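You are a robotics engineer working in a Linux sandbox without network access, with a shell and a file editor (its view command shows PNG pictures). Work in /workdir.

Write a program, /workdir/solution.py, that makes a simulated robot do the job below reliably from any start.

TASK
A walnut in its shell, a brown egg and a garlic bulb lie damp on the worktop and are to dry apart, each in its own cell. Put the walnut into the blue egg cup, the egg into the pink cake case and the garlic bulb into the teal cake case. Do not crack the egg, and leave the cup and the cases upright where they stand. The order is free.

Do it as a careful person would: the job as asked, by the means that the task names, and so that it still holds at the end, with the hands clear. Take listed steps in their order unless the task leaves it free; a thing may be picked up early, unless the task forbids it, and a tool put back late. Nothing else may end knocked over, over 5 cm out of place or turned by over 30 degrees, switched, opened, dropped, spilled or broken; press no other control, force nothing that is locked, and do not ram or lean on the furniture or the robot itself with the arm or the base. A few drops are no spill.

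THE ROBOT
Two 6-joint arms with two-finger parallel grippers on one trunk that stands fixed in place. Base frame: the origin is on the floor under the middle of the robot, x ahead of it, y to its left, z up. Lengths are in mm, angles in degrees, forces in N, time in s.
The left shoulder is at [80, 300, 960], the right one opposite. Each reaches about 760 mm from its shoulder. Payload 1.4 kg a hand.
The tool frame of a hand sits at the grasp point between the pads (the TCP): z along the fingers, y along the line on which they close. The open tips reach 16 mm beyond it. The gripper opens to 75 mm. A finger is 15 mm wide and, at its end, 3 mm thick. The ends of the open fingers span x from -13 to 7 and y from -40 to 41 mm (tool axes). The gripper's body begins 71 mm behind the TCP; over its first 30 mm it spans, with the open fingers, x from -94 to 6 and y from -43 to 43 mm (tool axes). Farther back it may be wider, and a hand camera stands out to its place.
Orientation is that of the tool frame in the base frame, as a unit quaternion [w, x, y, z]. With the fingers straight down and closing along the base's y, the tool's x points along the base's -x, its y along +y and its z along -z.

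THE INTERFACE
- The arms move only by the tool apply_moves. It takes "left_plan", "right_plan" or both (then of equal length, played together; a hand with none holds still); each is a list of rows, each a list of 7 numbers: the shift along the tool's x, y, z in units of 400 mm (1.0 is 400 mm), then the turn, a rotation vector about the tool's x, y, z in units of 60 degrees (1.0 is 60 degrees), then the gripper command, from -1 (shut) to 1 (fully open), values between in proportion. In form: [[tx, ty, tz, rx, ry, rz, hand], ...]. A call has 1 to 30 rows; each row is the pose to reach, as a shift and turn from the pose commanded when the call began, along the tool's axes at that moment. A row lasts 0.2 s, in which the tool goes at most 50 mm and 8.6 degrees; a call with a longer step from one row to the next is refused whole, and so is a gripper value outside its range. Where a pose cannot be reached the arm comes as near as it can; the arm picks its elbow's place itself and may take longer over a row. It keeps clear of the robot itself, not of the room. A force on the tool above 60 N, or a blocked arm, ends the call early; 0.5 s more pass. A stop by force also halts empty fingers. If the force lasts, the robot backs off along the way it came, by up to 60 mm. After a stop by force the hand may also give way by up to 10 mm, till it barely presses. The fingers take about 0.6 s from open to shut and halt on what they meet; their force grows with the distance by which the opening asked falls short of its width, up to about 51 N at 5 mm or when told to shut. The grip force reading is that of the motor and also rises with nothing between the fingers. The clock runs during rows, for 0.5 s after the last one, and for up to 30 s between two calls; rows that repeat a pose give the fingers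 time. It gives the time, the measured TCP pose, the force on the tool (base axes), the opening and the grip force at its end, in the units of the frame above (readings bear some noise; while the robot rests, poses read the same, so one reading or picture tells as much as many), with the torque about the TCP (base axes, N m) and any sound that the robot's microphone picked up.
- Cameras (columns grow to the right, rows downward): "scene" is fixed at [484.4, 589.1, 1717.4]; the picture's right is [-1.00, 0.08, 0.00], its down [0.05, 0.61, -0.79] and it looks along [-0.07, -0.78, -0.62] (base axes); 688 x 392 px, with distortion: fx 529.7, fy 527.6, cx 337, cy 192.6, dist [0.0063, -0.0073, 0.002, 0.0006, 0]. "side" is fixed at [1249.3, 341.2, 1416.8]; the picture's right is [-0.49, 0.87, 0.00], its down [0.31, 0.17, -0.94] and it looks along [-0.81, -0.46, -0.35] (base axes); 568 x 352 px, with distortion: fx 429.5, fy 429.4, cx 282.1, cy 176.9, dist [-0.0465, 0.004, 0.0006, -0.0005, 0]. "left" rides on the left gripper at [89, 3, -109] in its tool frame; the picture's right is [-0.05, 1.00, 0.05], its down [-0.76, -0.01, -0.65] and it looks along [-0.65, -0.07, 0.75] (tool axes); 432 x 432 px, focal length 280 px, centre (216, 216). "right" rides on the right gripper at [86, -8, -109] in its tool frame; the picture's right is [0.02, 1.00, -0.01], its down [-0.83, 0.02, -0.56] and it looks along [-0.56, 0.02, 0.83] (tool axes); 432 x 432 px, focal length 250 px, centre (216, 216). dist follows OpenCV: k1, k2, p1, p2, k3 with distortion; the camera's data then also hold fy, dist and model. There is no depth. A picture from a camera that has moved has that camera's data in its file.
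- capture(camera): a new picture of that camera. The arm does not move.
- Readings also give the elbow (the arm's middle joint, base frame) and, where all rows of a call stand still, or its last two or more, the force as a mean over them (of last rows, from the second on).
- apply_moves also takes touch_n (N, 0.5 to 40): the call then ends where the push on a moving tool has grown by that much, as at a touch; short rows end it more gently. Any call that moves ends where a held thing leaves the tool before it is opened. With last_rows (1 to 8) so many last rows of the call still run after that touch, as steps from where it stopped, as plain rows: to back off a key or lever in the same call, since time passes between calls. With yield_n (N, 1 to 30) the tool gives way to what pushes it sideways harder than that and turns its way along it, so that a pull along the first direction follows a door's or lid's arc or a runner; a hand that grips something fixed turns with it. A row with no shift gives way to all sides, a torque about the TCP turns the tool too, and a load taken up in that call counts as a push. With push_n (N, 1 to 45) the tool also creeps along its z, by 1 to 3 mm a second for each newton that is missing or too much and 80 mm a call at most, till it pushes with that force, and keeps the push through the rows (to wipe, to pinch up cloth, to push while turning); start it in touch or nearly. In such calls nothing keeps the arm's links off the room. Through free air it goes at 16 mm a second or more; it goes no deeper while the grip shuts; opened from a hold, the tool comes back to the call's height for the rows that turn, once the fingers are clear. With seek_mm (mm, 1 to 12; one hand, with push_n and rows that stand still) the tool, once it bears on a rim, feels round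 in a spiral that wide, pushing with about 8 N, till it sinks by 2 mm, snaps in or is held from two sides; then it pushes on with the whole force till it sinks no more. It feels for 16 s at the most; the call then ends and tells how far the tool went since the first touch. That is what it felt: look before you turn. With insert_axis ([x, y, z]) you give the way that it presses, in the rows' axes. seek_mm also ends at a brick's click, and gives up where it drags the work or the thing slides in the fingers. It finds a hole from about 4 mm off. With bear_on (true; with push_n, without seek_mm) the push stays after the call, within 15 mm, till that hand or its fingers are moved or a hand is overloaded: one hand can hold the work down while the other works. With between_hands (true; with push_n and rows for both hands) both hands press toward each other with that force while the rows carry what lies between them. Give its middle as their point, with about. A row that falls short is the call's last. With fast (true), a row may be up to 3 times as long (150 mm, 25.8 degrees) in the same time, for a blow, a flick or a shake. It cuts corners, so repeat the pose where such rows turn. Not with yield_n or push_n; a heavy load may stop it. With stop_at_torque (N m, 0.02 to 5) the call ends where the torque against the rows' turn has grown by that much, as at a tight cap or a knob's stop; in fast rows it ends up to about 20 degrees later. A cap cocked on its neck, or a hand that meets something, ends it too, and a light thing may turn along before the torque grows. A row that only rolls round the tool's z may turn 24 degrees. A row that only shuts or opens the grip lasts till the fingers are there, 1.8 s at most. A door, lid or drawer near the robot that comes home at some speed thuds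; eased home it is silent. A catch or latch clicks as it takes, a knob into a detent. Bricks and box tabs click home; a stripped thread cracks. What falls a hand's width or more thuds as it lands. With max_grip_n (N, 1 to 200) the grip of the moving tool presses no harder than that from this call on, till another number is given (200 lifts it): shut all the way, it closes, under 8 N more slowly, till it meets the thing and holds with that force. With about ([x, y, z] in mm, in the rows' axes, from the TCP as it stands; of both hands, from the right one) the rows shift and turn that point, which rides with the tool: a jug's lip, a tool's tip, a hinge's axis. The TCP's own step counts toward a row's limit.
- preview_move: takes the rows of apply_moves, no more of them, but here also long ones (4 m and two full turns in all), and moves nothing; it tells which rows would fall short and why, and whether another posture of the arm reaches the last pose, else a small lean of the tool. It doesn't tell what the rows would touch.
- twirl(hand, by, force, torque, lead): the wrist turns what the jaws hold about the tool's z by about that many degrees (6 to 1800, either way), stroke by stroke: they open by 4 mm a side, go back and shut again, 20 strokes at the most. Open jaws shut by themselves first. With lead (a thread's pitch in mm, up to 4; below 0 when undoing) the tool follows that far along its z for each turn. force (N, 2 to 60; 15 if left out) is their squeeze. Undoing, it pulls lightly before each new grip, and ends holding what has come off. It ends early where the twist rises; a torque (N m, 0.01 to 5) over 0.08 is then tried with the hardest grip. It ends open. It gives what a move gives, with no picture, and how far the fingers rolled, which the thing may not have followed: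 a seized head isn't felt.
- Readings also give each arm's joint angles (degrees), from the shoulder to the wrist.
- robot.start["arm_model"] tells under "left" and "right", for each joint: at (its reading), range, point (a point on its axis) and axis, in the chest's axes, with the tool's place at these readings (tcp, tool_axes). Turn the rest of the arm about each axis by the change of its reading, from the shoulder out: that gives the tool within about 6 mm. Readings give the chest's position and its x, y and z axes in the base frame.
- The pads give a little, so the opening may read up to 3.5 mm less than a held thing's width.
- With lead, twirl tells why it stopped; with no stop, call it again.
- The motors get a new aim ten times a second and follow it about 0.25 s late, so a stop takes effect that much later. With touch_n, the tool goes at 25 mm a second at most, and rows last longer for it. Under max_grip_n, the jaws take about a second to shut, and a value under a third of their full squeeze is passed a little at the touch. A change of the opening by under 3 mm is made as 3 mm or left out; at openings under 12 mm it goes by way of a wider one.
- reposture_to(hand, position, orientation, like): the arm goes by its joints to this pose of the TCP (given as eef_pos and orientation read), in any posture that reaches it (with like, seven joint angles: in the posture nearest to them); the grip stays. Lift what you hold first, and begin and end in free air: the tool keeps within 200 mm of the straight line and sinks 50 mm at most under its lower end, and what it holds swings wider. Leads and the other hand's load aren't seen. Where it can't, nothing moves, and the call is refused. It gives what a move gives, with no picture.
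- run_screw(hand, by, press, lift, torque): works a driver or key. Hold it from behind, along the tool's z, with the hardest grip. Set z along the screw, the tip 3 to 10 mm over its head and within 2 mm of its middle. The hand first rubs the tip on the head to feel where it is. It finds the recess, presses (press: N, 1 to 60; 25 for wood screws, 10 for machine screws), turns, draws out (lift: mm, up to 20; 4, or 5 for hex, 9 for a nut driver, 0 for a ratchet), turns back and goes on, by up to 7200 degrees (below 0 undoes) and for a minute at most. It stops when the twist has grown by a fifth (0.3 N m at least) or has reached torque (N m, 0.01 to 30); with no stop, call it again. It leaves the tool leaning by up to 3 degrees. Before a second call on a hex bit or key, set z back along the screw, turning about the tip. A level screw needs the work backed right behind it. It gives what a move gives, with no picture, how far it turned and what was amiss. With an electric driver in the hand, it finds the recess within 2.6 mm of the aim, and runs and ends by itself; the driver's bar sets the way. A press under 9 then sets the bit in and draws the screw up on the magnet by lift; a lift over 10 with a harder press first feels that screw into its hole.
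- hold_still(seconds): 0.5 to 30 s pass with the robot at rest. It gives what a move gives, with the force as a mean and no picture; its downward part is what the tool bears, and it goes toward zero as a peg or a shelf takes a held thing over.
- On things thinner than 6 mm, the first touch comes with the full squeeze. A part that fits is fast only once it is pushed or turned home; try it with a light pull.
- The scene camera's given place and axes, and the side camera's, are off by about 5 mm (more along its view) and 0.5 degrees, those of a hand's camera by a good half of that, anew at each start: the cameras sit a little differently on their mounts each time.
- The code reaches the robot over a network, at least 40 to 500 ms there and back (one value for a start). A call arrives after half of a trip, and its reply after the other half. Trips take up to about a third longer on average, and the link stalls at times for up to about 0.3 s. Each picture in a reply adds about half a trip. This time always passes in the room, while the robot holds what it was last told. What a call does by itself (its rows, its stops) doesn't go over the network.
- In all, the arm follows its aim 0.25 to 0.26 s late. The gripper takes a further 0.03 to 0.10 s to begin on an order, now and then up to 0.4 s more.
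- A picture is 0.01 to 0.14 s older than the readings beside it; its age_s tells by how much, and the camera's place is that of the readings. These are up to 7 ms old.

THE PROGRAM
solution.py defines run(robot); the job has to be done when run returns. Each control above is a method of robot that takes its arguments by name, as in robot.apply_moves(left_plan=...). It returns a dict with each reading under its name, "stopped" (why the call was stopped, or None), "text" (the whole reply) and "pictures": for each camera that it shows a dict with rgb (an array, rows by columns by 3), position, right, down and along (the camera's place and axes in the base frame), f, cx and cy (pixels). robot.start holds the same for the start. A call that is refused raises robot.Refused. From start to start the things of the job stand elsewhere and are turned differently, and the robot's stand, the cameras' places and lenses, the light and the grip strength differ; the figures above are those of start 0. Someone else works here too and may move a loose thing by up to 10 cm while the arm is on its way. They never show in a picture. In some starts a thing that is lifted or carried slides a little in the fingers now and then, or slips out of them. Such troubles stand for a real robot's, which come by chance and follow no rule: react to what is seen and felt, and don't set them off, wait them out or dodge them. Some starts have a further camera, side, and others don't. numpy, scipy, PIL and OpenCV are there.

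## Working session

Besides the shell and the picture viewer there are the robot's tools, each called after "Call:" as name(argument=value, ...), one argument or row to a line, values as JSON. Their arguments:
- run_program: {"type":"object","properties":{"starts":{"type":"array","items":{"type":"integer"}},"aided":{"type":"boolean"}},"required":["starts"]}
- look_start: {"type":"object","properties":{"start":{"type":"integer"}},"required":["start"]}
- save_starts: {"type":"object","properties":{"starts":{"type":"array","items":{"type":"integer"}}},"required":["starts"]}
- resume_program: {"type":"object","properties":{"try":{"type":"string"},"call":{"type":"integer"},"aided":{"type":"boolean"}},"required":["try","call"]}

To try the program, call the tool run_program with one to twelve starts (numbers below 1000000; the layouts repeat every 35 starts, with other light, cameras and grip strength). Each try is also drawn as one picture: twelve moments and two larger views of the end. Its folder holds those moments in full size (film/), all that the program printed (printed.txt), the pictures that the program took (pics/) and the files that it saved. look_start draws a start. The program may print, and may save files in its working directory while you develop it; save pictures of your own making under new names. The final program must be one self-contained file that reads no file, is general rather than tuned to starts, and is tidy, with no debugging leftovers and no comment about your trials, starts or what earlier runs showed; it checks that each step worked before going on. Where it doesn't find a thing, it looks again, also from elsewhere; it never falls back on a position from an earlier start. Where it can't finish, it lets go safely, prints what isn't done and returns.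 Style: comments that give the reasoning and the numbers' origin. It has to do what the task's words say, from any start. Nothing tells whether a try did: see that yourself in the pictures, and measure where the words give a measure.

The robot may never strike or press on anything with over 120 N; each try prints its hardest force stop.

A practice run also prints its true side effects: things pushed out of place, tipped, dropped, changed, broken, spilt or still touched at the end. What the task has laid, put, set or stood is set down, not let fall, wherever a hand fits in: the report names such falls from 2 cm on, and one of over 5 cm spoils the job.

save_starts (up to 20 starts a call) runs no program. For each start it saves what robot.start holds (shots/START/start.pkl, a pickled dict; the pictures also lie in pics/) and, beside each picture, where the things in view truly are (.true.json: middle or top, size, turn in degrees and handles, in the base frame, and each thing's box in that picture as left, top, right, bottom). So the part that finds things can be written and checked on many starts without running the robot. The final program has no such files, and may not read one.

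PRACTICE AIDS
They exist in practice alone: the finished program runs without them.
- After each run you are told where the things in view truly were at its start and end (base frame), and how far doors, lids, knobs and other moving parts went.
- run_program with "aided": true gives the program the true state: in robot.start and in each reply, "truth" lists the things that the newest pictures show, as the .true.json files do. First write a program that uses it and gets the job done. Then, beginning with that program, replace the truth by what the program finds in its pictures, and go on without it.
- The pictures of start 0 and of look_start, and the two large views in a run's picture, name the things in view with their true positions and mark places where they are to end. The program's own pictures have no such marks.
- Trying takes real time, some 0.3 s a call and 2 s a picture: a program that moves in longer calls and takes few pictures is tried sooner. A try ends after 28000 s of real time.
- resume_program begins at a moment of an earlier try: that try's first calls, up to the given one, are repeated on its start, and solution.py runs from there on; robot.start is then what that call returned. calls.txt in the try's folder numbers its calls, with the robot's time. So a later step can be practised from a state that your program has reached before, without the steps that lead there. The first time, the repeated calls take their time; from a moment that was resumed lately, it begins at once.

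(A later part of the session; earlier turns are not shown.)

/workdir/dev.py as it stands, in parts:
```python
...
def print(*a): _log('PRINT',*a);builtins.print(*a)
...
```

View /workdir/runs/050_start427/film.png

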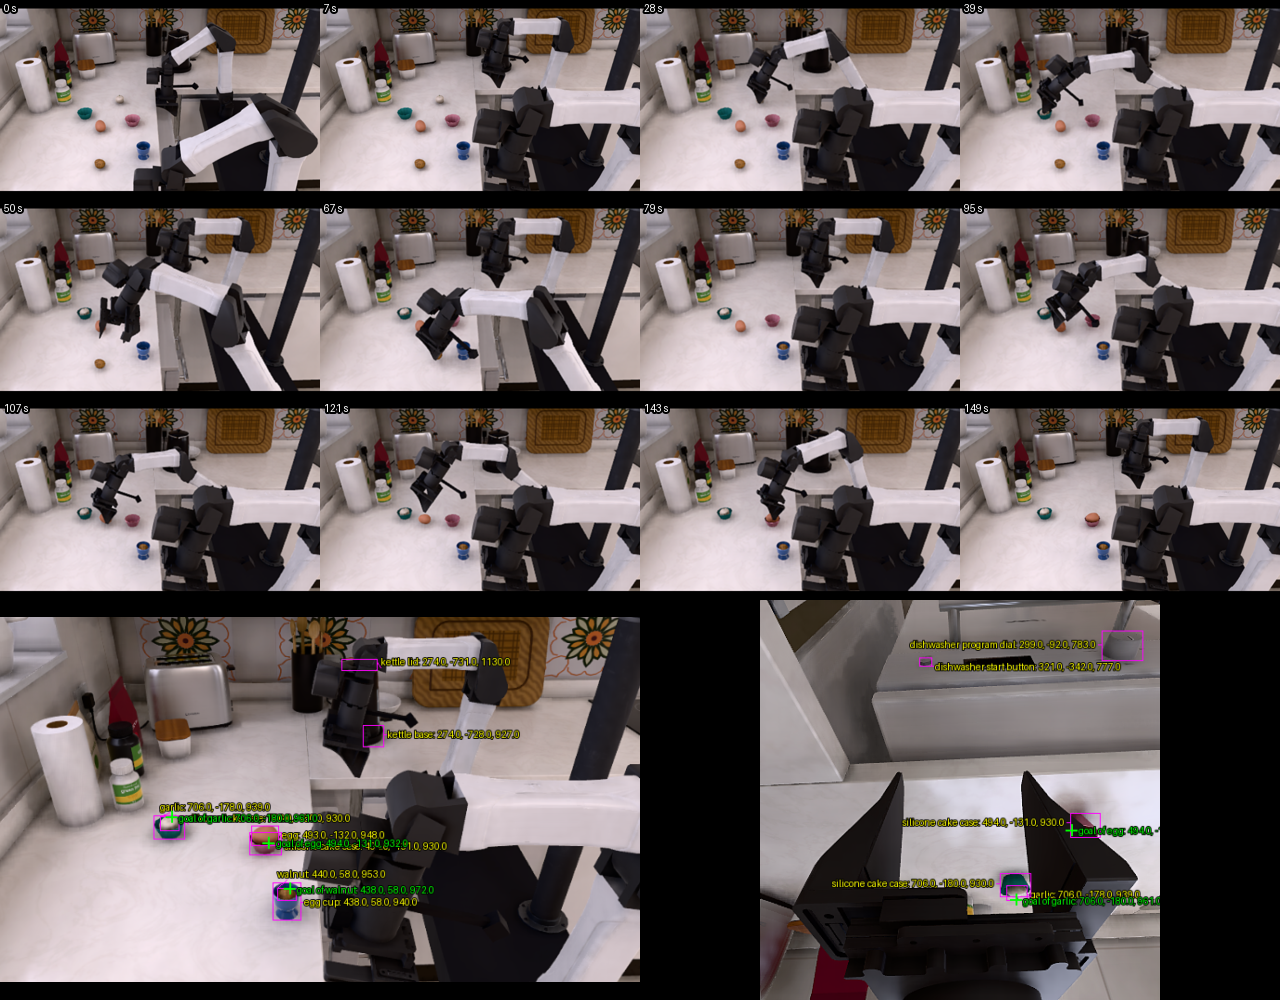

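Call:
run_program(
  starts=[432,433,434,435,436,437,438,439,440,441,442,443],
)

```text
start 432: the program ran to its end; ended at 127 s after 118 calls; force stops 0; side effects: none; picture: runs/051_start432/film.png
truly, at the start (base frame, mm): walnut middle [540.0, -26.0, 914.0], turned -51.0 degrees; egg cup middle [564.0, -215.0, 924.0], turned -28.0 degrees; egg middle [648.0, -190.0, 921.0], turned -28.0 degrees; silicone cake case middle [482.0, -251.0, 916.0], turned 88.0 degrees; garlic middle [587.0, -438.0, 920.0], turned -86.0 degrees; silicone cake case middle [587.0, -573.0, 916.0], turned -62.0 degrees; dishwasher program dial middle [262.0, -235.0, 768.0], turned to 0.0 degrees (shut 0.0, open 240.0); dishwasher power button middle [279.0, -136.0, 762.0], slid to -0.0 (shut 0.0, open 2.0); checked tea towel middle [338.0, 129.0, 590.0], its own corners [[348.0, 225.0, 344.0], [337.0, 33.0, 337.0], [336.0, 24.0, 520.0], [353.0, 222.0, 518.0]], 4% lying open; right sink cupboard door middle [418.0, 234.0, 491.0], turned to 0.0 degrees (shut 0.0, open 80.0); dishwasher door middle [301.0, -324.0, 458.0], turned to -0.0 degrees (shut 0.0, open 88.0)
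truly, at the end (base frame, mm): walnut middle [565.0, -214.0, 936.0], turned -50.0 degrees; egg cup middle [564.0, -215.0, 924.0], turned -28.0 degrees; egg middle [483.0, -253.0, 928.0], turned -45.0 degrees; silicone cake case middle [482.0, -251.0, 916.0], turned 87.0 degrees; garlic middle [584.0, -574.0, 922.0], turned -83.0 degrees; silicone cake case middle [587.0, -573.0, 916.0], turned -64.0 degrees; dishwasher program dial middle [262.0, -235.0, 768.0], turned to 0.0 degrees (shut 0.0, open 240.0); dishwasher power button middle [279.0, -136.0, 762.0], slid to -0.0 (shut 0.0, open 2.0)
truly, parts that move: dishwasher program dial turns from 0 (shut) to 240 (open) degrees: 0 at the start, 0 to 0 on the way, 0 at the end; dishwasher power button slides from 0 (shut) to 2 (open) mm: -0 at the start, -0 to -0 on the way, -0 at the end; right sink cupboard door turns from 0 (shut) to 80 (open) degrees: 0 at the start, 0 to 0 on the way, 0 at the end; dishwasher door turns from 0 (shut) to 88 (open) degrees: -0 at the start, -0 to -0 on the way, -0 at the end

start 433: the program ran to its end; ended at 196 s after 139 calls; force stops 0; side effects: none; picture: runs/051_start433/film.png
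truly, at the start (base frame, mm): walnut middle [649.0, -74.0, 918.0], turned 26.0 degrees; egg cup middle [512.0, 87.0, 927.0], turned -130.0 degrees; egg middle [710.0, -234.0, 924.0], turned -8.0 degrees; silicone cake case middle [479.0, -279.0, 918.0], turned 11.0 degrees; garlic middle [551.0, -242.0, 923.0], turned 83.0 degrees; silicone cake case middle [566.0, -370.0, 918.0], turned 41.0 degrees; dishwasher start button middle [327.0, -388.0, 765.0], slid to -0.0 (shut 0.0, open 2.0); dishwasher program dial middle [301.0, -139.0, 771.0], turned to 0.0 degrees (shut 0.0, open 240.0); checked tea towel middle [321.0, 233.0, 593.0], its own corners [[316.0, 329.0, 347.0], [334.0, 138.0, 339.0], [335.0, 129.0, 523.0], [321.0, 327.0, 521.0]], 4% lying open; right sink cupboard door middle [384.0, 349.0, 494.0], turned to 0.0 degrees (shut 0.0, open 80.0); dishwasher door middle [353.0, -220.0, 461.0], turned to -0.0 degrees (shut 0.0, open 88.0)
truly, at the end (base frame, mm): walnut middle [511.0, 89.0, 940.0], turned 65.0 degrees; egg cup middle [512.0, 87.0, 927.0], turned -130.0 degrees; egg middle [479.0, -278.0, 935.0], turned 15.0 degrees; silicone cake case middle [479.0, -277.0, 918.0], turned 10.0 degrees; garlic middle [567.0, -372.0, 926.0], turned 45.0 degrees; silicone cake case middle [565.0, -371.0, 918.0], turned 41.0 degrees; dishwasher start button middle [327.0, -388.0, 765.0], slid to -0.0 (shut 0.0, open 2.0); dishwasher program dial middle [301.0, -139.0, 771.0], turned to 0.0 degrees (shut 0.0, open 240.0); dishwasher power button middle [303.0, -38.0, 765.0], slid to -0.0 (shut 0.0, open 2.0)
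truly, parts that move: dishwasher start button slides from 0 (shut) to 2 (open) mm: -0 at the start, -0 to -0 on the way, -0 at the end; dishwasher program dial turns from 0 (shut) to 240 (open) degrees: 0 at the start, 0 to 0 on the way, 0 at the end; right sink cupboard door turns from 0 (shut) to 80 (open) degrees: 0 at the start, 0 to 0 on the way, 0 at the end; dishwasher door turns from 0 (shut) to 88 (open) degrees: -0 at the start, -0 to -0 on the way, -0 at the end; dishwasher power button slides from 0 (shut) to 2 (open) mm: -0 at the start, -0 to -0 on the way, -0 at the end

start 434: the program ran to its end; ended at 177 s after 144 calls; force stops 0; side effects: none; picture: runs/051_start434/film.png
truly, at the start (base frame, mm): walnut middle [734.0, -60.0, 915.0], turned 146.0 degrees; egg cup middle [481.0, 7.0, 924.0], turned -173.0 degrees; egg middle [530.0, -312.0, 920.0], turned -65.0 degrees; silicone cake case middle [515.0, -148.0, 915.0], turned 30.0 degrees; garlic middle [546.0, -459.0, 919.0], turned -23.0 degrees; silicone cake case middle [686.0, -423.0, 915.0], turned -94.0 degrees; dishwasher program dial middle [349.0, -214.0, 768.0], turned to 0.0 degrees (shut 0.0, open 240.0); dishwasher start button middle [343.0, -464.0, 762.0], slid to -0.0 (shut 0.0, open 2.0); dishwasher power button middle [365.0, -115.0, 762.0], slid to -0.0 (shut 0.0, open 2.0); checked tea towel middle [385.0, 137.0, 590.0], its own corners [[371.0, 234.0, 344.0], [411.0, 46.0, 337.0], [409.0, 34.0, 520.0], [378.0, 230.0, 518.0]], 4% lying open; right sink cupboard door middle [437.0, 258.0, 491.0], turned to 12.6 degrees (shut 0.0, open 80.0); dishwasher door middle [391.0, -301.0, 458.0], turned to -0.0 degrees (shut 0.0, open 88.0)
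truly, at the end (base frame, mm): walnut middle [481.0, 7.0, 939.0], turned 118.0 degrees; egg cup middle [481.0, 7.0, 924.0], turned -173.0 degrees; egg middle [518.0, -149.0, 927.0], turned -7.0 degrees; silicone cake case middle [516.0, -148.0, 915.0], turned 29.0 degrees; garlic middle [688.0, -426.0, 922.0], turned -29.0 degrees; silicone cake case middle [686.0, -423.0, 915.0], turned -94.0 degrees; dishwasher program dial middle [349.0, -214.0, 768.0], turned to 0.0 degrees (shut 0.0, open 240.0); dishwasher start button middle [343.0, -464.0, 762.0], slid to -0.0 (shut 0.0, open 2.0); dishwasher power button middle [365.0, -115.0, 762.0], slid to -0.0 (shut 0.0, open 2.0)
truly, parts that move: dishwasher program dial turns from 0 (shut) to 240 (open) degrees: 0 at the start, 0 to 0 on the way, 0 at the end; dishwasher start button slides from 0 (shut) to 2 (open) mm: -0 at the start, -0 to -0 on the way, -0 at the end; dishwasher power button slides from 0 (shut) to 2 (open) mm: -0 at the start, -0 to -0 on the way, -0 at the end; right sink cupboard door turns from 0 (shut) to 80 (open) degrees: 12.6 at the start, 12.6 to 12.6 on the way, 12.6 at the end; dishwasher door turns from 0 (shut) to 88 (open) degrees: -0 at the start, -0 to -0 on the way, -0 at the end

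start 435: the program ran to its end; ended at 180 s after 156 calls; force stops 0; side effects: none; picture: runs/051_start435/film.png
truly, at the start (base frame, mm): walnut middle [551.0, 48.0, 933.0], turned 3.0 degrees; egg cup middle [484.0, -23.0, 942.0], turned 9.0 degrees; egg middle [698.0, -132.0, 940.0], turned 33.0 degrees; silicone cake case middle [504.0, -184.0, 934.0], turned -114.0 degrees; garlic middle [403.0, -224.0, 939.0], turned 177.0 degrees; silicone cake case middle [698.0, -357.0, 934.0], turned -59.0 degrees; dishwasher start button middle [274.0, -382.0, 780.0], slid to -0.0 (shut 0.0, open 2.0); checked tea towel middle [280.0, 218.0, 609.0], its own corners [[258.0, 313.0, 363.0], [313.0, 129.0, 355.0], [312.0, 117.0, 539.0], [265.0, 310.0, 537.0]], 4% lying open; right sink cupboard door middle [321.0, 342.0, 510.0], turned to 14.4 degrees (shut 0.0, open 80.0); kettle base middle [204.0, -764.0, 931.0], turned -102.0 degrees; dishwasher door middle [313.0, -217.0, 477.0], turned to -0.0 degrees (shut 0.0, open 88.0); kettle middle [197.0, -795.0, 1033.0], turned -102.0 degrees
truly, at the end (base frame, mm): walnut middle [485.0, -23.0, 954.0], turned -13.0 degrees; egg cup middle [484.0, -24.0, 942.0], turned 9.0 degrees; egg middle [504.0, -183.0, 951.0], turned 21.0 degrees; silicone cake case middle [504.0, -183.0, 934.0], turned -115.0 degrees; garlic middle [699.0, -354.0, 943.0], turned 163.0 degrees; silicone cake case middle [698.0, -357.0, 934.0], turned -60.0 degrees; dishwasher start button middle [274.0, -382.0, 780.0], slid to -0.0 (shut 0.0, open 2.0); dishwasher program dial middle [267.0, -132.0, 786.0], turned to 0.0 degrees (shut 0.0, open 240.0); kettle base middle [204.0, -764.0, 931.0], turned -102.0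 degrees; kettle lid middle [204.0, -768.0, 1134.0], turned to -0.0 degrees (shut 0.0, open 82.0); kettle middle [197.0, -795.0, 1033.0], turned -102.0 degrees; checked tea towel middle [280.0, 218.0, 609.0], its own corners [[258.0, 313.0, 363.0], [313.0, 129.0, 355.0], [312.0, 117.0, 539.0], [265.0, 310.0, 537.0]], 4% lying open
truly, parts that move: dishwasher start button slides from 0 (shut) to 2 (open) mm: -0 at the start, -0 to -0 on the way, -0 at the end; right sink cupboard door turns from 0 (shut) to 80 (open) degrees: 14.4 at the start, 14.4 to 14.4 on the way, 14.4 at the end; dishwasher door turns from 0 (shut) to 88 (open) degrees: -0 at the start, -0 to -0 on the way, -0 at the end; kettle lid turns from 0 (shut) to 82 (open) degrees: -0 at the start, -0 to -0 on the way, -0 at the end; dishwasher program dial turns from 0 (shut) to 240 (open) degrees: 0 at the start, 0 to 0 on the way, 0 at the end
Setback: the walnut was not where it was expected.
Setback: the walnut was not where it was expected.

start 436: the program ran to its end; ended at 215 s after 157 calls; force stops 0; side effects: none; picture: runs/051_start436/film.png
truly, at the start (base frame, mm): walnut middle [796.0, -49.0, 915.0], turned 3.0 degrees; egg cup middle [736.0, 15.0, 924.0], turned 175.0 degrees; egg middle [716.0, -125.0, 921.0], turned -41.0 degrees; silicone cake case middle [538.0, -129.0, 916.0], turned -150.0 degrees; garlic middle [586.0, -316.0, 920.0], turned -136.0 degrees; silicone cake case middle [789.0, -308.0, 916.0], turned 178.0 degrees; dishwasher start button middle [424.0, -383.0, 763.0], slid to -0.0 (shut 0.0, open 2.0); dishwasher program dial middle [411.0, -133.0, 769.0], turned to 0.0 degrees (shut 0.0, open 240.0); checked tea towel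 middle [450.0, 237.0, 591.0], its own corners [[451.0, 334.0, 345.0], [459.0, 141.0, 337.0], [459.0, 133.0, 521.0], [456.0, 331.0, 519.0]], 4% lying open; right sink cupboard door middle [519.0, 350.0, 492.0], turned to 0.0 degrees (shut 0.0, open 80.0); dishwasher door middle [459.0, -217.0, 459.0], turned to -0.0 degrees (shut 0.0, open 88.0)
truly, at the end (base frame, mm): walnut middle [838.0, -94.0, 915.0], turned 3.0 degrees; egg cup middle [736.0, 15.0, 924.0], turned 175.0 degrees; egg middle [538.0, -128.0, 930.0], turned -16.0 degrees; silicone cake case middle [537.0, -129.0, 916.0], turned -143.0 degrees; garlic middle [785.0, -302.0, 923.0], turned -118.0 degrees; silicone cake case middle [787.0, -303.0, 916.0], turned -178.0 degrees; dishwasher start button middle [424.0, -383.0, 763.0], slid to -0.0 (shut 0.0, open 2.0); dishwasher program dial middle [411.0, -133.0, 769.0], turned to 0.0 degrees (shut 0.0, open 240.0); dishwasher power button middle [418.0, -33.0, 763.0], slid to -0.0 (shut 0.0, open 2.0)
truly, parts that move: dishwasher start button slides from 0 (shut) to 2 (open) mm: -0 at the start, -0 to -0 on the way, -0 at the end; dishwasher program dial turns from 0 (shut) to 240 (open) degrees: 0 at the start, 0 to 0 on the way, 0 at the end; right sink cupboard door turns from 0 (shut) to 80 (open) degrees: 0 at the start, 0 to 0 on the way, 0 at the end; dishwasher door turns from 0 (shut) to 88 (open) degrees: -0 at the start, -0 to -0 on the way, -0 at the end; dishwasher power button slides from 0 (shut) to 2 (open) mm: -0 at the start, -0 to -0 on the way, -0 at the end
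Setback: the walnut was not in its place as the hand came down.
Setback: the walnut is beyond the right arm's reach.
Setback: the walnut is beyond the right arm's reach.
Setback: the walnut is beyond the right arm's reach.
Setback: the walnut is beyond the right arm's reach.
Setback: the walnut is beyond the right arm's reach.
Not done: the walnut is not in the blue cup.

start 437: the program ran to its end; ended at 146 s after 133 calls; force stops 0; side effects: none; picture: runs/051_start437/film.png
truly, at the start (base frame, mm): walnut middle [625.0, 263.0, 923.0], turned 125.0 degrees; egg cup middle [501.0, 369.0, 932.0], turned -56.0 degrees; egg middle [689.0, 299.0, 930.0], turned -164.0 degrees; silicone cake case middle [560.0, 209.0, 925.0], turned 68.0 degrees; garlic middle [674.0, 18.0, 930.0], turned 154.0 degrees; silicone cake case middle [658.0, 158.0, 925.0], turned 110.0 degrees; dishwasher program dial middle [452.0, 76.0, 777.0], turned to 0.0 degrees (shut 0.0, open 240.0); checked tea towel middle [242.0, 384.0, 599.0], its own corners [[180.0, 458.0, 353.0], [311.0, 316.0, 346.0], [317.0, 310.0, 529.0], [186.0, 459.0, 527.0]], 4% lying open; corner cupboard door middle [485.0, -404.0, 498.0], turned to 0.0 degrees (shut 0.0, open 100.0)
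truly, at the end (base frame, mm): walnut middle [500.0, 370.0, 944.0], turned 141.0 degrees; egg cup middle [501.0, 369.0, 932.0], turned -56.0 degrees; egg middle [558.0, 207.0, 941.0], turned 159.0 degrees; silicone cake case middle [559.0, 207.0, 925.0], turned 71.0 degrees; garlic middle [656.0, 162.0, 932.0], turned 172.0 degrees; silicone cake case middle [658.0, 159.0, 925.0], turned 109.0 degrees
truly, parts that move: dishwasher program dial turns from 0 (shut) to 240 (open) degrees: 0 at the start, 0 to 0 on the way, 0 at the end; corner cupboard door turns from 0 (shut) to 100 (open) degrees: 0 at the start, 0 to 0 on the way, 0 at the end

start 438: the program ran to its end; ended at 113 s after 104 calls; force stops 0; side effects: none; picture: runs/051_start438/film.png
truly, at the start (base frame, mm): walnut middle [515.0, 138.0, 924.0], turned 40.0 degrees; egg cup middle [431.0, 103.0, 933.0], turned 166.0 degrees; egg middle [660.0, -119.0, 930.0], turned -13.0 degrees; silicone cake case middle [452.0, -35.0, 925.0], turned 32.0 degrees; garlic middle [568.0, -128.0, 929.0], turned -126.0 degrees; silicone cake case middle [560.0, -299.0, 925.0], turned 41.0 degrees; dishwasher start button middle [305.0, -341.0, 771.0], slid to -0.0 (shut 0.0, open 2.0); dishwasher program dial middle [289.0, -92.0, 777.0], turned to 0.0 degrees (shut 0.0, open 240.0); checked tea towel middle [324.0, 279.0, 599.0], its own corners [[324.0, 375.0, 353.0], [334.0, 183.0, 346.0], [334.0, 174.0, 529.0], [329.0, 373.0, 528.0]], 4% lying open; right sink cupboard door middle [392.0, 392.0, 501.0], turned to 0.0 degrees (shut 0.0, open 80.0); kettle base middle [249.0, -726.0, 921.0], turned -100.0 degrees; dishwasher door middle [338.0, -176.0, 467.0], turned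 to -0.0 degrees (shut 0.0, open 88.0)
truly, at the end (base frame, mm): walnut middle [433.0, 104.0, 945.0], turned 3.0 degrees; egg cup middle [432.0, 103.0, 933.0], turned 166.0 degrees; egg middle [452.0, -34.0, 938.0], turned 60.0 degrees; silicone cake case middle [450.0, -35.0, 925.0], turned 34.0 degrees; garlic middle [560.0, -298.0, 933.0], turned -143.0 degrees; silicone cake case middle [560.0, -299.0, 925.0], turned 41.0 degrees; dishwasher start button middle [305.0, -341.0, 771.0], slid to -0.0 (shut 0.0, open 2.0); dishwasher program dial middle [289.0, -92.0, 777.0], turned to 0.0 degrees (shut 0.0, open 240.0); dishwasher power button middle [296.0, 8.0, 771.0], slid to -0.0 (shut 0.0, open 2.0); kettle lid middle [249.0, -730.0, 1125.0], turned to -0.0 degrees (shut 0.0, open 82.0); checked tea towel middle [324.0, 279.0, 599.0], its own corners [[324.0, 375.0, 353.0], [334.0, 183.0, 346.0], [334.0, 174.0, 529.0], [329.0, 373.0, 528.0]], 4% lying open; kettle base middle [249.0, -726.0, 921.0], turned -100.0 degrees
truly, parts that move: dishwasher start button slides from 0 (shut) to 2 (open) mm: -0 at the start, -0 to -0 on the way, -0 at the end; dishwasher program dial turns from 0 (shut) to 240 (open) degrees: 0 at the start, 0 to 0 on the way, 0 at the end; right sink cupboard door turns from 0 (shut) to 80 (open) degrees: 0 at the start, 0 to 0 on the way, 0 at the end; dishwasher door turns from 0 (shut) to 88 (open) degrees: -0 at the start, -0 to -0 on the way, -0 at the end; kettle lid turns from 0 (shut) to 82 (open) degrees: -0 at the start, -0 to -0 on the way, -0 at the end; dishwasher power button slides from 0 (shut) to 2 (open) mm: -0 at the start, -0 to -0 on the way, -0 at the end

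start 439: the program ran to its end; ended at 190 s after 132 calls; force stops 0; side effects: none; picture: runs/051_start439/film.png
truly, at the start (base frame, mm): walnut middle [641.0, -22.0, 923.0], turned -63.0 degrees; egg cup middle [530.0, 121.0, 932.0], turned -24.0 degrees; egg middle [683.0, -176.0, 929.0], turned -35.0 degrees; silicone cake case middle [483.0, -178.0, 923.0], turned -137.0 degrees; garlic middle [479.0, -303.0, 928.0], turned 125.0 degrees; silicone cake case middle [600.0, -359.0, 923.0], turned 110.0 degrees; dishwasher start button middle [299.0, -369.0, 769.0], slid to -0.0 (shut 0.0, open 2.0); dishwasher program dial middle [300.0, -119.0, 775.0], turned to 0.0 degrees (shut 0.0, open 240.0); checked tea towel middle [360.0, 248.0, 598.0], its own corners [[366.0, 345.0, 352.0], [363.0, 152.0, 344.0], [363.0, 143.0, 528.0], [371.0, 342.0, 526.0]], 4% lying open; right sink cupboard door middle [436.0, 356.0, 499.0], turned to 0.0 degrees (shut 0.0, open 80.0); dishwasher door middle [343.0, -206.0, 466.0], turned to -0.0 degrees (shut 0.0, open 88.0)
truly, at the end (base frame, mm): walnut middle [531.0, 120.0, 946.0], turned -37.0 degrees; egg cup middle [530.0, 120.0, 932.0], turned -25.0 degrees; egg middle [483.0, -179.0, 940.0], turned 3.0 degrees; silicone cake case middle [483.0, -178.0, 923.0], turned -137.0 degrees; garlic middle [600.0, -360.0, 932.0], turned 122.0 degrees; silicone cake case middle [600.0, -359.0, 923.0], turned 110.0 degrees; dishwasher program dial middle [300.0, -119.0, 775.0], turned to 0.0 degrees (shut 0.0, open 240.0); checked tea towel middle [360.0, 248.0, 598.0], its own corners [[366.0, 345.0, 352.0], [363.0, 152.0, 344.0], [363.0, 143.0, 528.0], [371.0, 342.0, 526.0]], 4% lying open
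truly, parts that move: dishwasher start button slides from 0 (shut) to 2 (open) mm: -0 at the start, -0 to -0 on the way, -0 at the end; dishwasher program dial turns from 0 (shut) to 240 (open) degrees: 0 at the start, 0 to 0 on the way, 0 at the end; right sink cupboard door turns from 0 (shut) to 80 (open) degrees: 0 at the start, 0 to 0 on the way, 0 at the end; dishwasher door turns from 0 (shut) to 88 (open) degrees: -0 at the start, -0 to -0 on the way, -0 at the end

start 440: the program ran to its end; ended at 200 s after 162 calls; force stops 0; side effects: none; picture: runs/051_start440/film.png
truly, at the start (base frame, mm): walnut middle [703.0, 14.0, 927.0], turned -125.0 degrees; egg cup middle [548.0, 38.0, 936.0], turned -150.0 degrees; egg middle [673.0, -212.0, 932.0], turned -64.0 degrees; silicone cake case middle [589.0, -344.0, 927.0], turned 30.0 degrees; garlic middle [484.0, -394.0, 932.0], turned 151.0 degrees; silicone cake case middle [767.0, -370.0, 927.0], turned -14.0 degrees; dishwasher program dial middle [369.0, -194.0, 780.0], turned to 0.0 degrees (shut 0.0, open 240.0); dishwasher start button middle [354.0, -444.0, 774.0], slid to -0.0 (shut 0.0, open 2.0); dishwasher power button middle [388.0, -96.0, 774.0], slid to -0.0 (shut 0.0, open 2.0); checked tea towel middle [450.0, 169.0, 602.0], its own corners [[462.0, 265.0, 356.0], [448.0, 73.0, 349.0], [447.0, 64.0, 532.0], [467.0, 262.0, 530.0]], 4% lying open; right sink cupboard door middle [532.0, 273.0, 503.0], turned to 0.0 degrees (shut 0.0, open 80.0); dishwasher door middle [407.0, -283.0, 470.0], turned to -0.0 degrees (shut 0.0, open 88.0)
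truly, at the end (base frame, mm): walnut middle [548.0, 38.0, 948.0], turned -83.0 degrees; egg cup middle [548.0, 38.0, 936.0], turned -150.0 degrees; egg middle [589.0, -344.0, 943.0], turned -17.0 degrees; silicone cake case middle [589.0, -344.0, 927.0], turned 30.0 degrees; garlic middle [767.0, -379.0, 935.0], turned 148.0 degrees; silicone cake case middle [768.0, -380.0, 927.0], turned -21.0 degrees; dishwasher program dial middle [369.0, -194.0, 780.0], turned to 0.0 degrees (shut 0.0, open 240.0); dishwasher start button middle [354.0, -444.0, 774.0], slid to -0.0 (shut 0.0, open 2.0); dishwasher power button middle [388.0, -96.0, 774.0], slid to -0.0 (shut 0.0, open 2.0)
truly, parts that move: dishwasher program dial turns from 0 (shut) to 240 (open) degrees: 0 at the start, 0 to 0 on the way, 0 at the end; dishwasher start button slides from 0 (shut) to 2 (open) mm: -0 at the start, -0 to -0 on the way, -0 at the end; dishwasher power button slides from 0 (shut) to 2 (open) mm: -0 at the start, -0 to -0 on the way, -0 at the end; right sink cupboard door turns from 0 (shut) to 80 (open) degrees: 0 at the start, 0 to 0 on the way, 0 at the end; dishwasher door turns from 0 (shut) to 88 (open) degrees: -0 at the start, -0 to -0 on the way, -0 at the end

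start 441: the program ran to its end; ended at 157 s after 141 calls; force stops 0; side effects: none; picture: runs/051_start441/film.png
truly, at the start (base frame, mm): walnut middle [636.0, 40.0, 917.0], turned -56.0 degrees; egg cup middle [444.0, 24.0, 927.0], turned 129.0 degrees; egg middle [687.0, -163.0, 923.0], turned 102.0 degrees; silicone cake case middle [430.0, -114.0, 918.0], turned 175.0 degrees; garlic middle [464.0, -245.0, 922.0], turned 42.0 degrees; silicone cake case middle [724.0, -294.0, 918.0], turned 46.0 degrees; dishwasher start button middle [324.0, -400.0, 763.0], slid to -0.0 (shut 0.0, open 2.0); dishwasher program dial middle [294.0, -152.0, 769.0], turned to 0.0 degrees (shut 0.0, open 240.0); dishwasher door middle [347.0, -233.0, 460.0], turned to -0.0 degrees (shut 0.0, open 88.0)
truly, at the end (base frame, mm): walnut middle [445.0, 24.0, 940.0], turned -35.0 degrees; egg cup middle [444.0, 24.0, 927.0], turned 129.0 degrees; egg middle [427.0, -116.0, 931.0], turned 37.0 degrees; silicone cake case middle [426.0, -118.0, 918.0], turned 171.0 degrees; garlic middle [728.0, -294.0, 926.0], turned 24.0 degrees; silicone cake case middle [724.0, -294.0, 918.0], turned 46.0 degrees; dishwasher start button middle [324.0, -400.0, 763.0], slid to -0.0 (shut 0.0, open 2.0); dishwasher program dial middle [294.0, -152.0, 769.0], turned to 0.0 degrees (shut 0.0, open 240.0)
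truly, parts that move: dishwasher start button slides from 0 (shut) to 2 (open) mm: -0 at the start, -0 to -0 on the way, -0 at the end; dishwasher program dial turns from 0 (shut) to 240 (open) degrees: 0 at the start, 0 to 0 on the way, 0 at the end; dishwasher door turns from 0 (shut) to 88 (open) degrees: -0 at the start, -0 to -0 on the way, -0 at the end

start 442: the program ran to its end; ended at 171 s after 157 calls; force stops 0; side effects: none; picture: runs/051_start442/film.png
truly, at the start (base frame, mm): walnut middle [625.0, -60.0, 918.0], turned 43.0 degrees; egg cup middle [459.0, -7.0, 928.0], turned -132.0 degrees; egg middle [727.0, -176.0, 925.0], turned 83.0 degrees; silicone cake case middle [547.0, -112.0, 920.0], turned -158.0 degrees; garlic middle [560.0, -222.0, 924.0], turned -30.0 degrees; silicone cake case middle [634.0, -312.0, 920.0], turned -13.0 degrees; dishwasher start button middle [349.0, -385.0, 766.0], slid to -0.0 (shut 0.0, open 2.0); dishwasher program dial middle [325.0, -136.0, 772.0], turned to 0.0 degrees (shut 0.0, open 240.0); checked tea towel middle [313.0, 213.0, 594.0], its own corners [[283.0, 306.0, 348.0], [353.0, 127.0, 341.0], [353.0, 115.0, 524.0], [290.0, 304.0, 523.0]], 4% lying open; right sink cupboard door middle [345.0, 340.0, 496.0], turned to 14.8 degrees (shut 0.0, open 80.0); dishwasher door middle [377.0, -218.0, 462.0], turned to -0.0 degrees (shut 0.0, open 88.0)
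truly, at the end (base frame, mm): walnut middle [459.0, -6.0, 939.0], turned 21.0 degrees; egg cup middle [459.0, -7.0, 928.0], turned -131.0 degrees; egg middle [549.0, -113.0, 937.0], turned 36.0 degrees; silicone cake case middle [548.0, -112.0, 920.0], turned -159.0 degrees; garlic middle [632.0, -313.0, 928.0], turned -40.0 degrees; silicone cake case middle [634.0, -312.0, 920.0], turned -13.0 degrees; dishwasher start button middle [349.0, -385.0, 766.0], slid to -0.0 (shut 0.0, open 2.0); dishwasher program dial middle [325.0, -136.0, 772.0], turned to 0.0 degrees (shut 0.0, open 240.0); dishwasher power button middle [328.0, -35.0, 766.0], slid to -0.0 (shut 0.0, open 2.0)
truly, parts that move: dishwasher start button slides from 0 (shut) to 2 (open) mm: -0 at the start, -0 to -0 on the way, -0 at the end; dishwasher program dial turns from 0 (shut) to 240 (open) degrees: 0 at the start, 0 to 0 on the way, 0 at the end; right sink cupboard door turns from 0 (shut) to 80 (open) degrees: 14.8 at the start, 14.8 to 14.8 on the way, 14.8 at the end; dishwasher door turns from 0 (shut) to 88 (open) degrees: -0 at the start, -0 to -0 on the way, -0 at the end; dishwasher power button slides from 0 (shut) to 2 (open) mm: -0 at the start, -0 to -0 on the way, -0 at the end
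Setback: stopped in row 1 (right hand): the held thing left the tool; the commanded pose is now the measured one.

start 443: the program ran to its end; ended at 159 s after 151 calls; force stops 0; side effects: none; picture: runs/051_start443/film.png
truly, at the start (base frame, mm): walnut middle [626.0, 22.0, 915.0], turned 160.0 degrees; egg cup middle [506.0, 30.0, 925.0], turned 159.0 degrees; egg middle [765.0, -89.0, 921.0], turned 89.0 degrees; silicone cake case middle [524.0, -101.0, 916.0], turned 91.0 degrees; garlic middle [476.0, -397.0, 920.0], turned -156.0 degrees; silicone cake case middle [767.0, -336.0, 916.0], turned 88.0 degrees; dishwasher start button middle [369.0, -385.0, 762.0], slid to -0.0 (shut 0.0, open 2.0); dishwasher program dial middle [375.0, -135.0, 768.0], turned to 0.0 degrees (shut 0.0, open 240.0); checked tea towel middle [441.0, 232.0, 591.0], its own corners [[449.0, 328.0, 345.0], [442.0, 135.0, 337.0], [442.0, 127.0, 521.0], [454.0, 325.0, 519.0]], 4% lying open; right sink cupboard door middle [518.0, 339.0, 492.0], turned to 0.0 degrees (shut 0.0, open 80.0); dishwasher door middle [416.0, -222.0, 459.0], turned to -0.0 degrees (shut 0.0, open 88.0)
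truly, at the end (base frame, mm): walnut middle [504.0, 29.0, 937.0], turned 177.0 degrees; egg cup middle [505.0, 30.0, 925.0], turned 159.0 degrees; egg middle [525.0, -102.0, 929.0], turned 50.0 degrees; silicone cake case middle [524.0, -104.0, 916.0], turned 92.0 degrees; garlic middle [770.0, -335.0, 924.0], turned -61.0 degrees; silicone cake case middle [767.0, -336.0, 916.0], turned 90.0 degrees; dishwasher start button middle [369.0, -385.0, 762.0], slid to -0.0 (shut 0.0, open 2.0); dishwasher program dial middle [375.0, -135.0, 768.0], turned to 0.0 degrees (shut 0.0, open 240.0); dishwasher power button middle [389.0, -35.0, 762.0], slid to -0.0 (shut 0.0, open 2.0)
truly, parts that move: dishwasher start button slides from 0 (shut) to 2 (open) mm: -0 at the start, -0 to -0 on the way, -0 at the end; dishwasher program dial turns from 0 (shut) to 240 (open) degrees: 0 at the start, 0 to 0 on the way, 0 at the end; right sink cupboard door turns from 0 (shut) to 80 (open) degrees: 0 at the start, 0 to 0 on the way, 0 at the end; dishwasher door turns from 0 (shut) to 88 (open) degrees: -0 at the start, -0 to -0 on the way, -0 at the end; dishwasher power button slides from 0 (shut) to 2 (open) mm: -0 at the start, -0 to -0 on the way, -0 at the end; kettle lid turns from 0 (shut) to 82 (open) degrees: -0 at the start, -0 to -0 on the way, -0 at the end
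```

View /workdir/runs/051_start436/film.png

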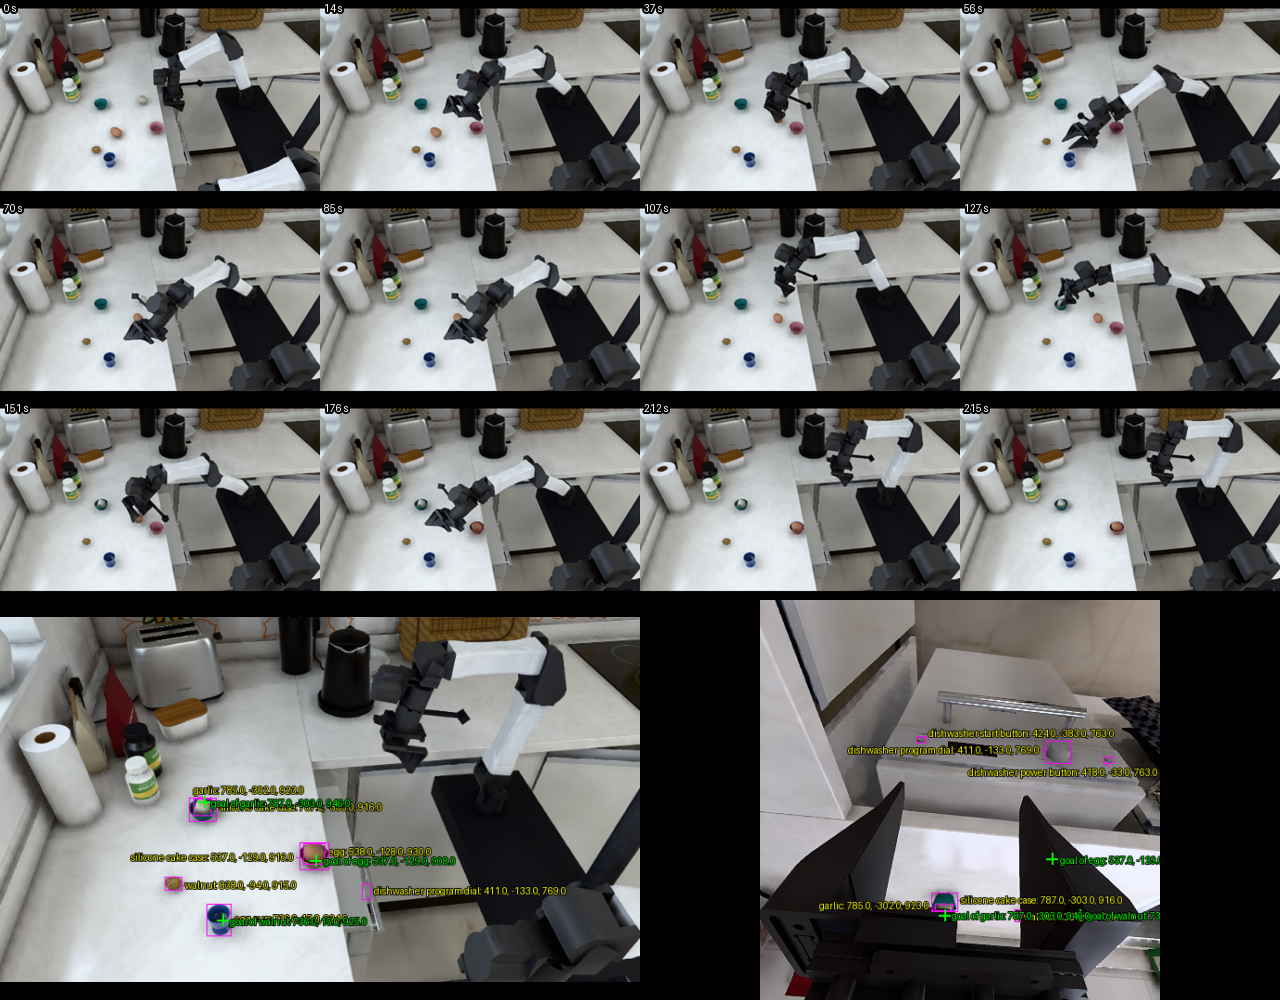

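```bash
cd /workdir && ls runs/051_start436/pics | head -40 | tr '\n' ' '; head -40 runs/051_start436/calls.txt | cut -c1-150
```

```text
000_left.json 000_left.png 000_right.json 000_right.png 000_scene.json 000_scene.png 000_side.json 000_side.png 008_scene.json 008_scene.png 009_side.json 009_side.png 011_right.json 011_right.png 014_right.json 014_right.png 016_right.json 016_right.png 022_right.json 022_right.png 024_right.json 024_right.png 032_right.json 032_right.png 043_right.json 043_right.png 045_right.json 045_right.png 047_right.json 047_right.png 055_right.json 055_right.png 061_scene.json 061_scene.png 062_side.json 062_side.png 065_right.json 065_right.png 067_right.json 067_right.png 1 2.1 s apply_moves
2 3.6 s apply_moves
3 4.4 s reposture_to
4 5.9 s apply_moves
5 7.4 s apply_moves
6 8.3 s reposture_to
7 8.4 s capture
8 8.8 s capture
9 11.3 s apply_moves
10 11.4 s capture
11 14.4 s apply_moves
12 14.6 s capture
13 18.9 s apply_moves
14 19.1 s capture
15 20.8 s apply_moves
16 21.9 s apply_moves
17 22.9 s apply_moves
18 23.8 s apply_moves
19 23.9 s capture
20 25.4 s apply_moves
21 25.5 s capture
22 26.7 s apply_moves
23 27.5 s apply_moves
24 30.0 s apply_moves
25 31.0 s apply_moves
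26 31.9 s apply_moves
27 32.0 s capture
28 34.4 s apply_moves
29 35.3 s apply_moves
30 36.1 s apply_moves
31 37.5 s apply_moves
32 39.0 s apply_moves
33 39.9 s apply_moves
34 40.8 s apply_moves
35 45.7 s apply_moves
36 45.9 s capture
37 47.2 s apply_moves
38 47.4 s capture
39 50.6 s apply_moves
40 50.8 s capture
```

```bash
cd /workdir && cmp solution.py old/solution_v2.py && echo same && sed -n 35,56p runs/051_start436/calls.txt | tr '\n' ';' && python - <<'E'
import cv2,numpy as np,json
ims=[]
for n in ('043','045','047','055'):
    im=cv2.imread(f'runs/051_start436/pics/{n}_right.png');cv2.putText(im,n,(4,22),0,.7,(0,0,255),2);ims.append(im)
    print(n,json.load(open(f'runs/051_start436/pics/{n}_right.json'))['position'])
cv2.imwrite('v/a.png',np.vstack([np.hstack(ims[:2]),np.hstack(ims[2:])]))
E
```

```text
same
35 45.7 s apply_moves;36 45.9 s capture;37 47.2 s apply_moves;38 47.4 s capture;39 50.6 s apply_moves;40 50.8 s capture;41 53.1 s apply_moves;42 53.9 s apply_moves;43 55.0 s apply_moves;44 55.8 s apply_moves;45 56.7 s apply_moves;46 56.9 s capture;47 58.7 s apply_moves;48 59.8 s apply_moves;49 63.8 s apply_moves;50 64.7 s reposture_to;51 64.8 s capture;52 65.3 s capture;53 70.3 s apply_moves;54 70.4 s capture;55 72.5 s apply_moves;56 72.6 s capture;043 [632.9, -113.0, 1117.6]
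045 [653.1, -155.1, 1116.4]
047 [664.8, -187.8, 962.8]
055 [699.4, -178.6, 951.7]
```

View /workdir/v/a.png

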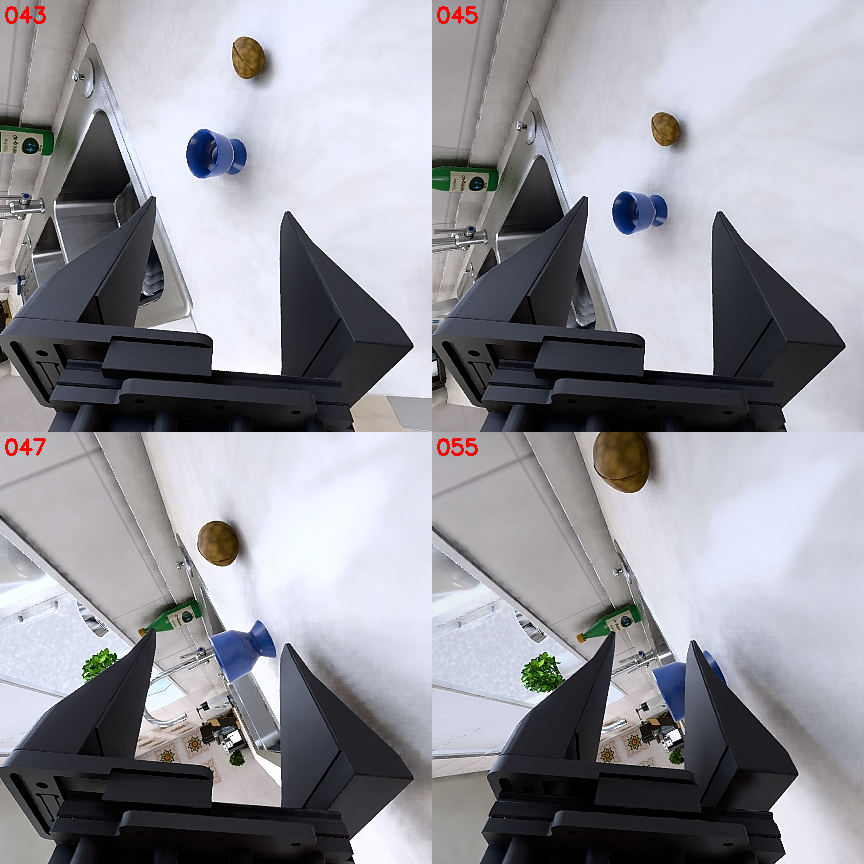

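```bash
cd /workdir && python - <<'E'
import cv2,numpy as np
a=cv2.imread('runs/051_start435/film.png')[:600];b=cv2.imread('runs/051_start442/film.png')[:600]
cv2.imwrite('v/b.png',np.vstack([a,b]))
E
grep -i -n "stop\|left" runs/051_start442/calls.txt | head -3; ls runs/051_start435/pics | grep png | tr '\n' ' '; echo; ls runs/051_start442/pics | grep png | tr '\n' ' '
```

```text
000_left.png 000_right.png 000_scene.png 000_side.png 008_scene.png 009_side.png 011_right.png 014_right.png 015_scene.png 016_side.png 018_right.png 019_scene.png 020_side.png 024_right.png 025_scene.png 026_side.png 030_scene.png 031_side.png 033_right.png 036_right.png 037_scene.png 038_side.png 040_right.png 041_scene.png 042_side.png 046_right.png 047_scene.png 048_side.png 052_scene.png 053_side.png 055_right.png 058_right.png 060_right.png 065_right.png 068_right.png 074_right.png 076_right.png 079_right.png 089_right.png 094_left.png 097_left.png 099_left.png 104_left.png 107_left.png 113_left.png 115_left.png 118_left.png 130_left.png 135_right.png 137_right.png 140_right.png 144_right.png 147_right.png 155_right.png 157_right.png 160_right.png 168_right.png 172_scene.png 173_side.png 174_right.png 175_right.png 177_right.png 
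000_left.png 000_right.png 000_scene.png 000_side.png 008_scene.png 009_side.png 011_right.png 014_right.png 016_right.png 021_right.png 025_right.png 033_right.png 042_right.png 044_right.png 047_right.png 051_right.png 056_right.png 062_right.png 064_right.png 066_right.png 077_right.png 079_right.png 082_right.png 084_right.png 090_right.png 092_right.png 099_right.png 102_right.png 104_right.png 115_right.png 117_right.png 119_right.png 122_right.png 128_right.png 130_right.png 142_scene.png 143_side.png 145_right.png 147_right.png 150_right.png 155_right.png 158_right.png 163_right.png 165_right.png 167_right.png 178_right.png 182_scene.png 183_side.png 
```

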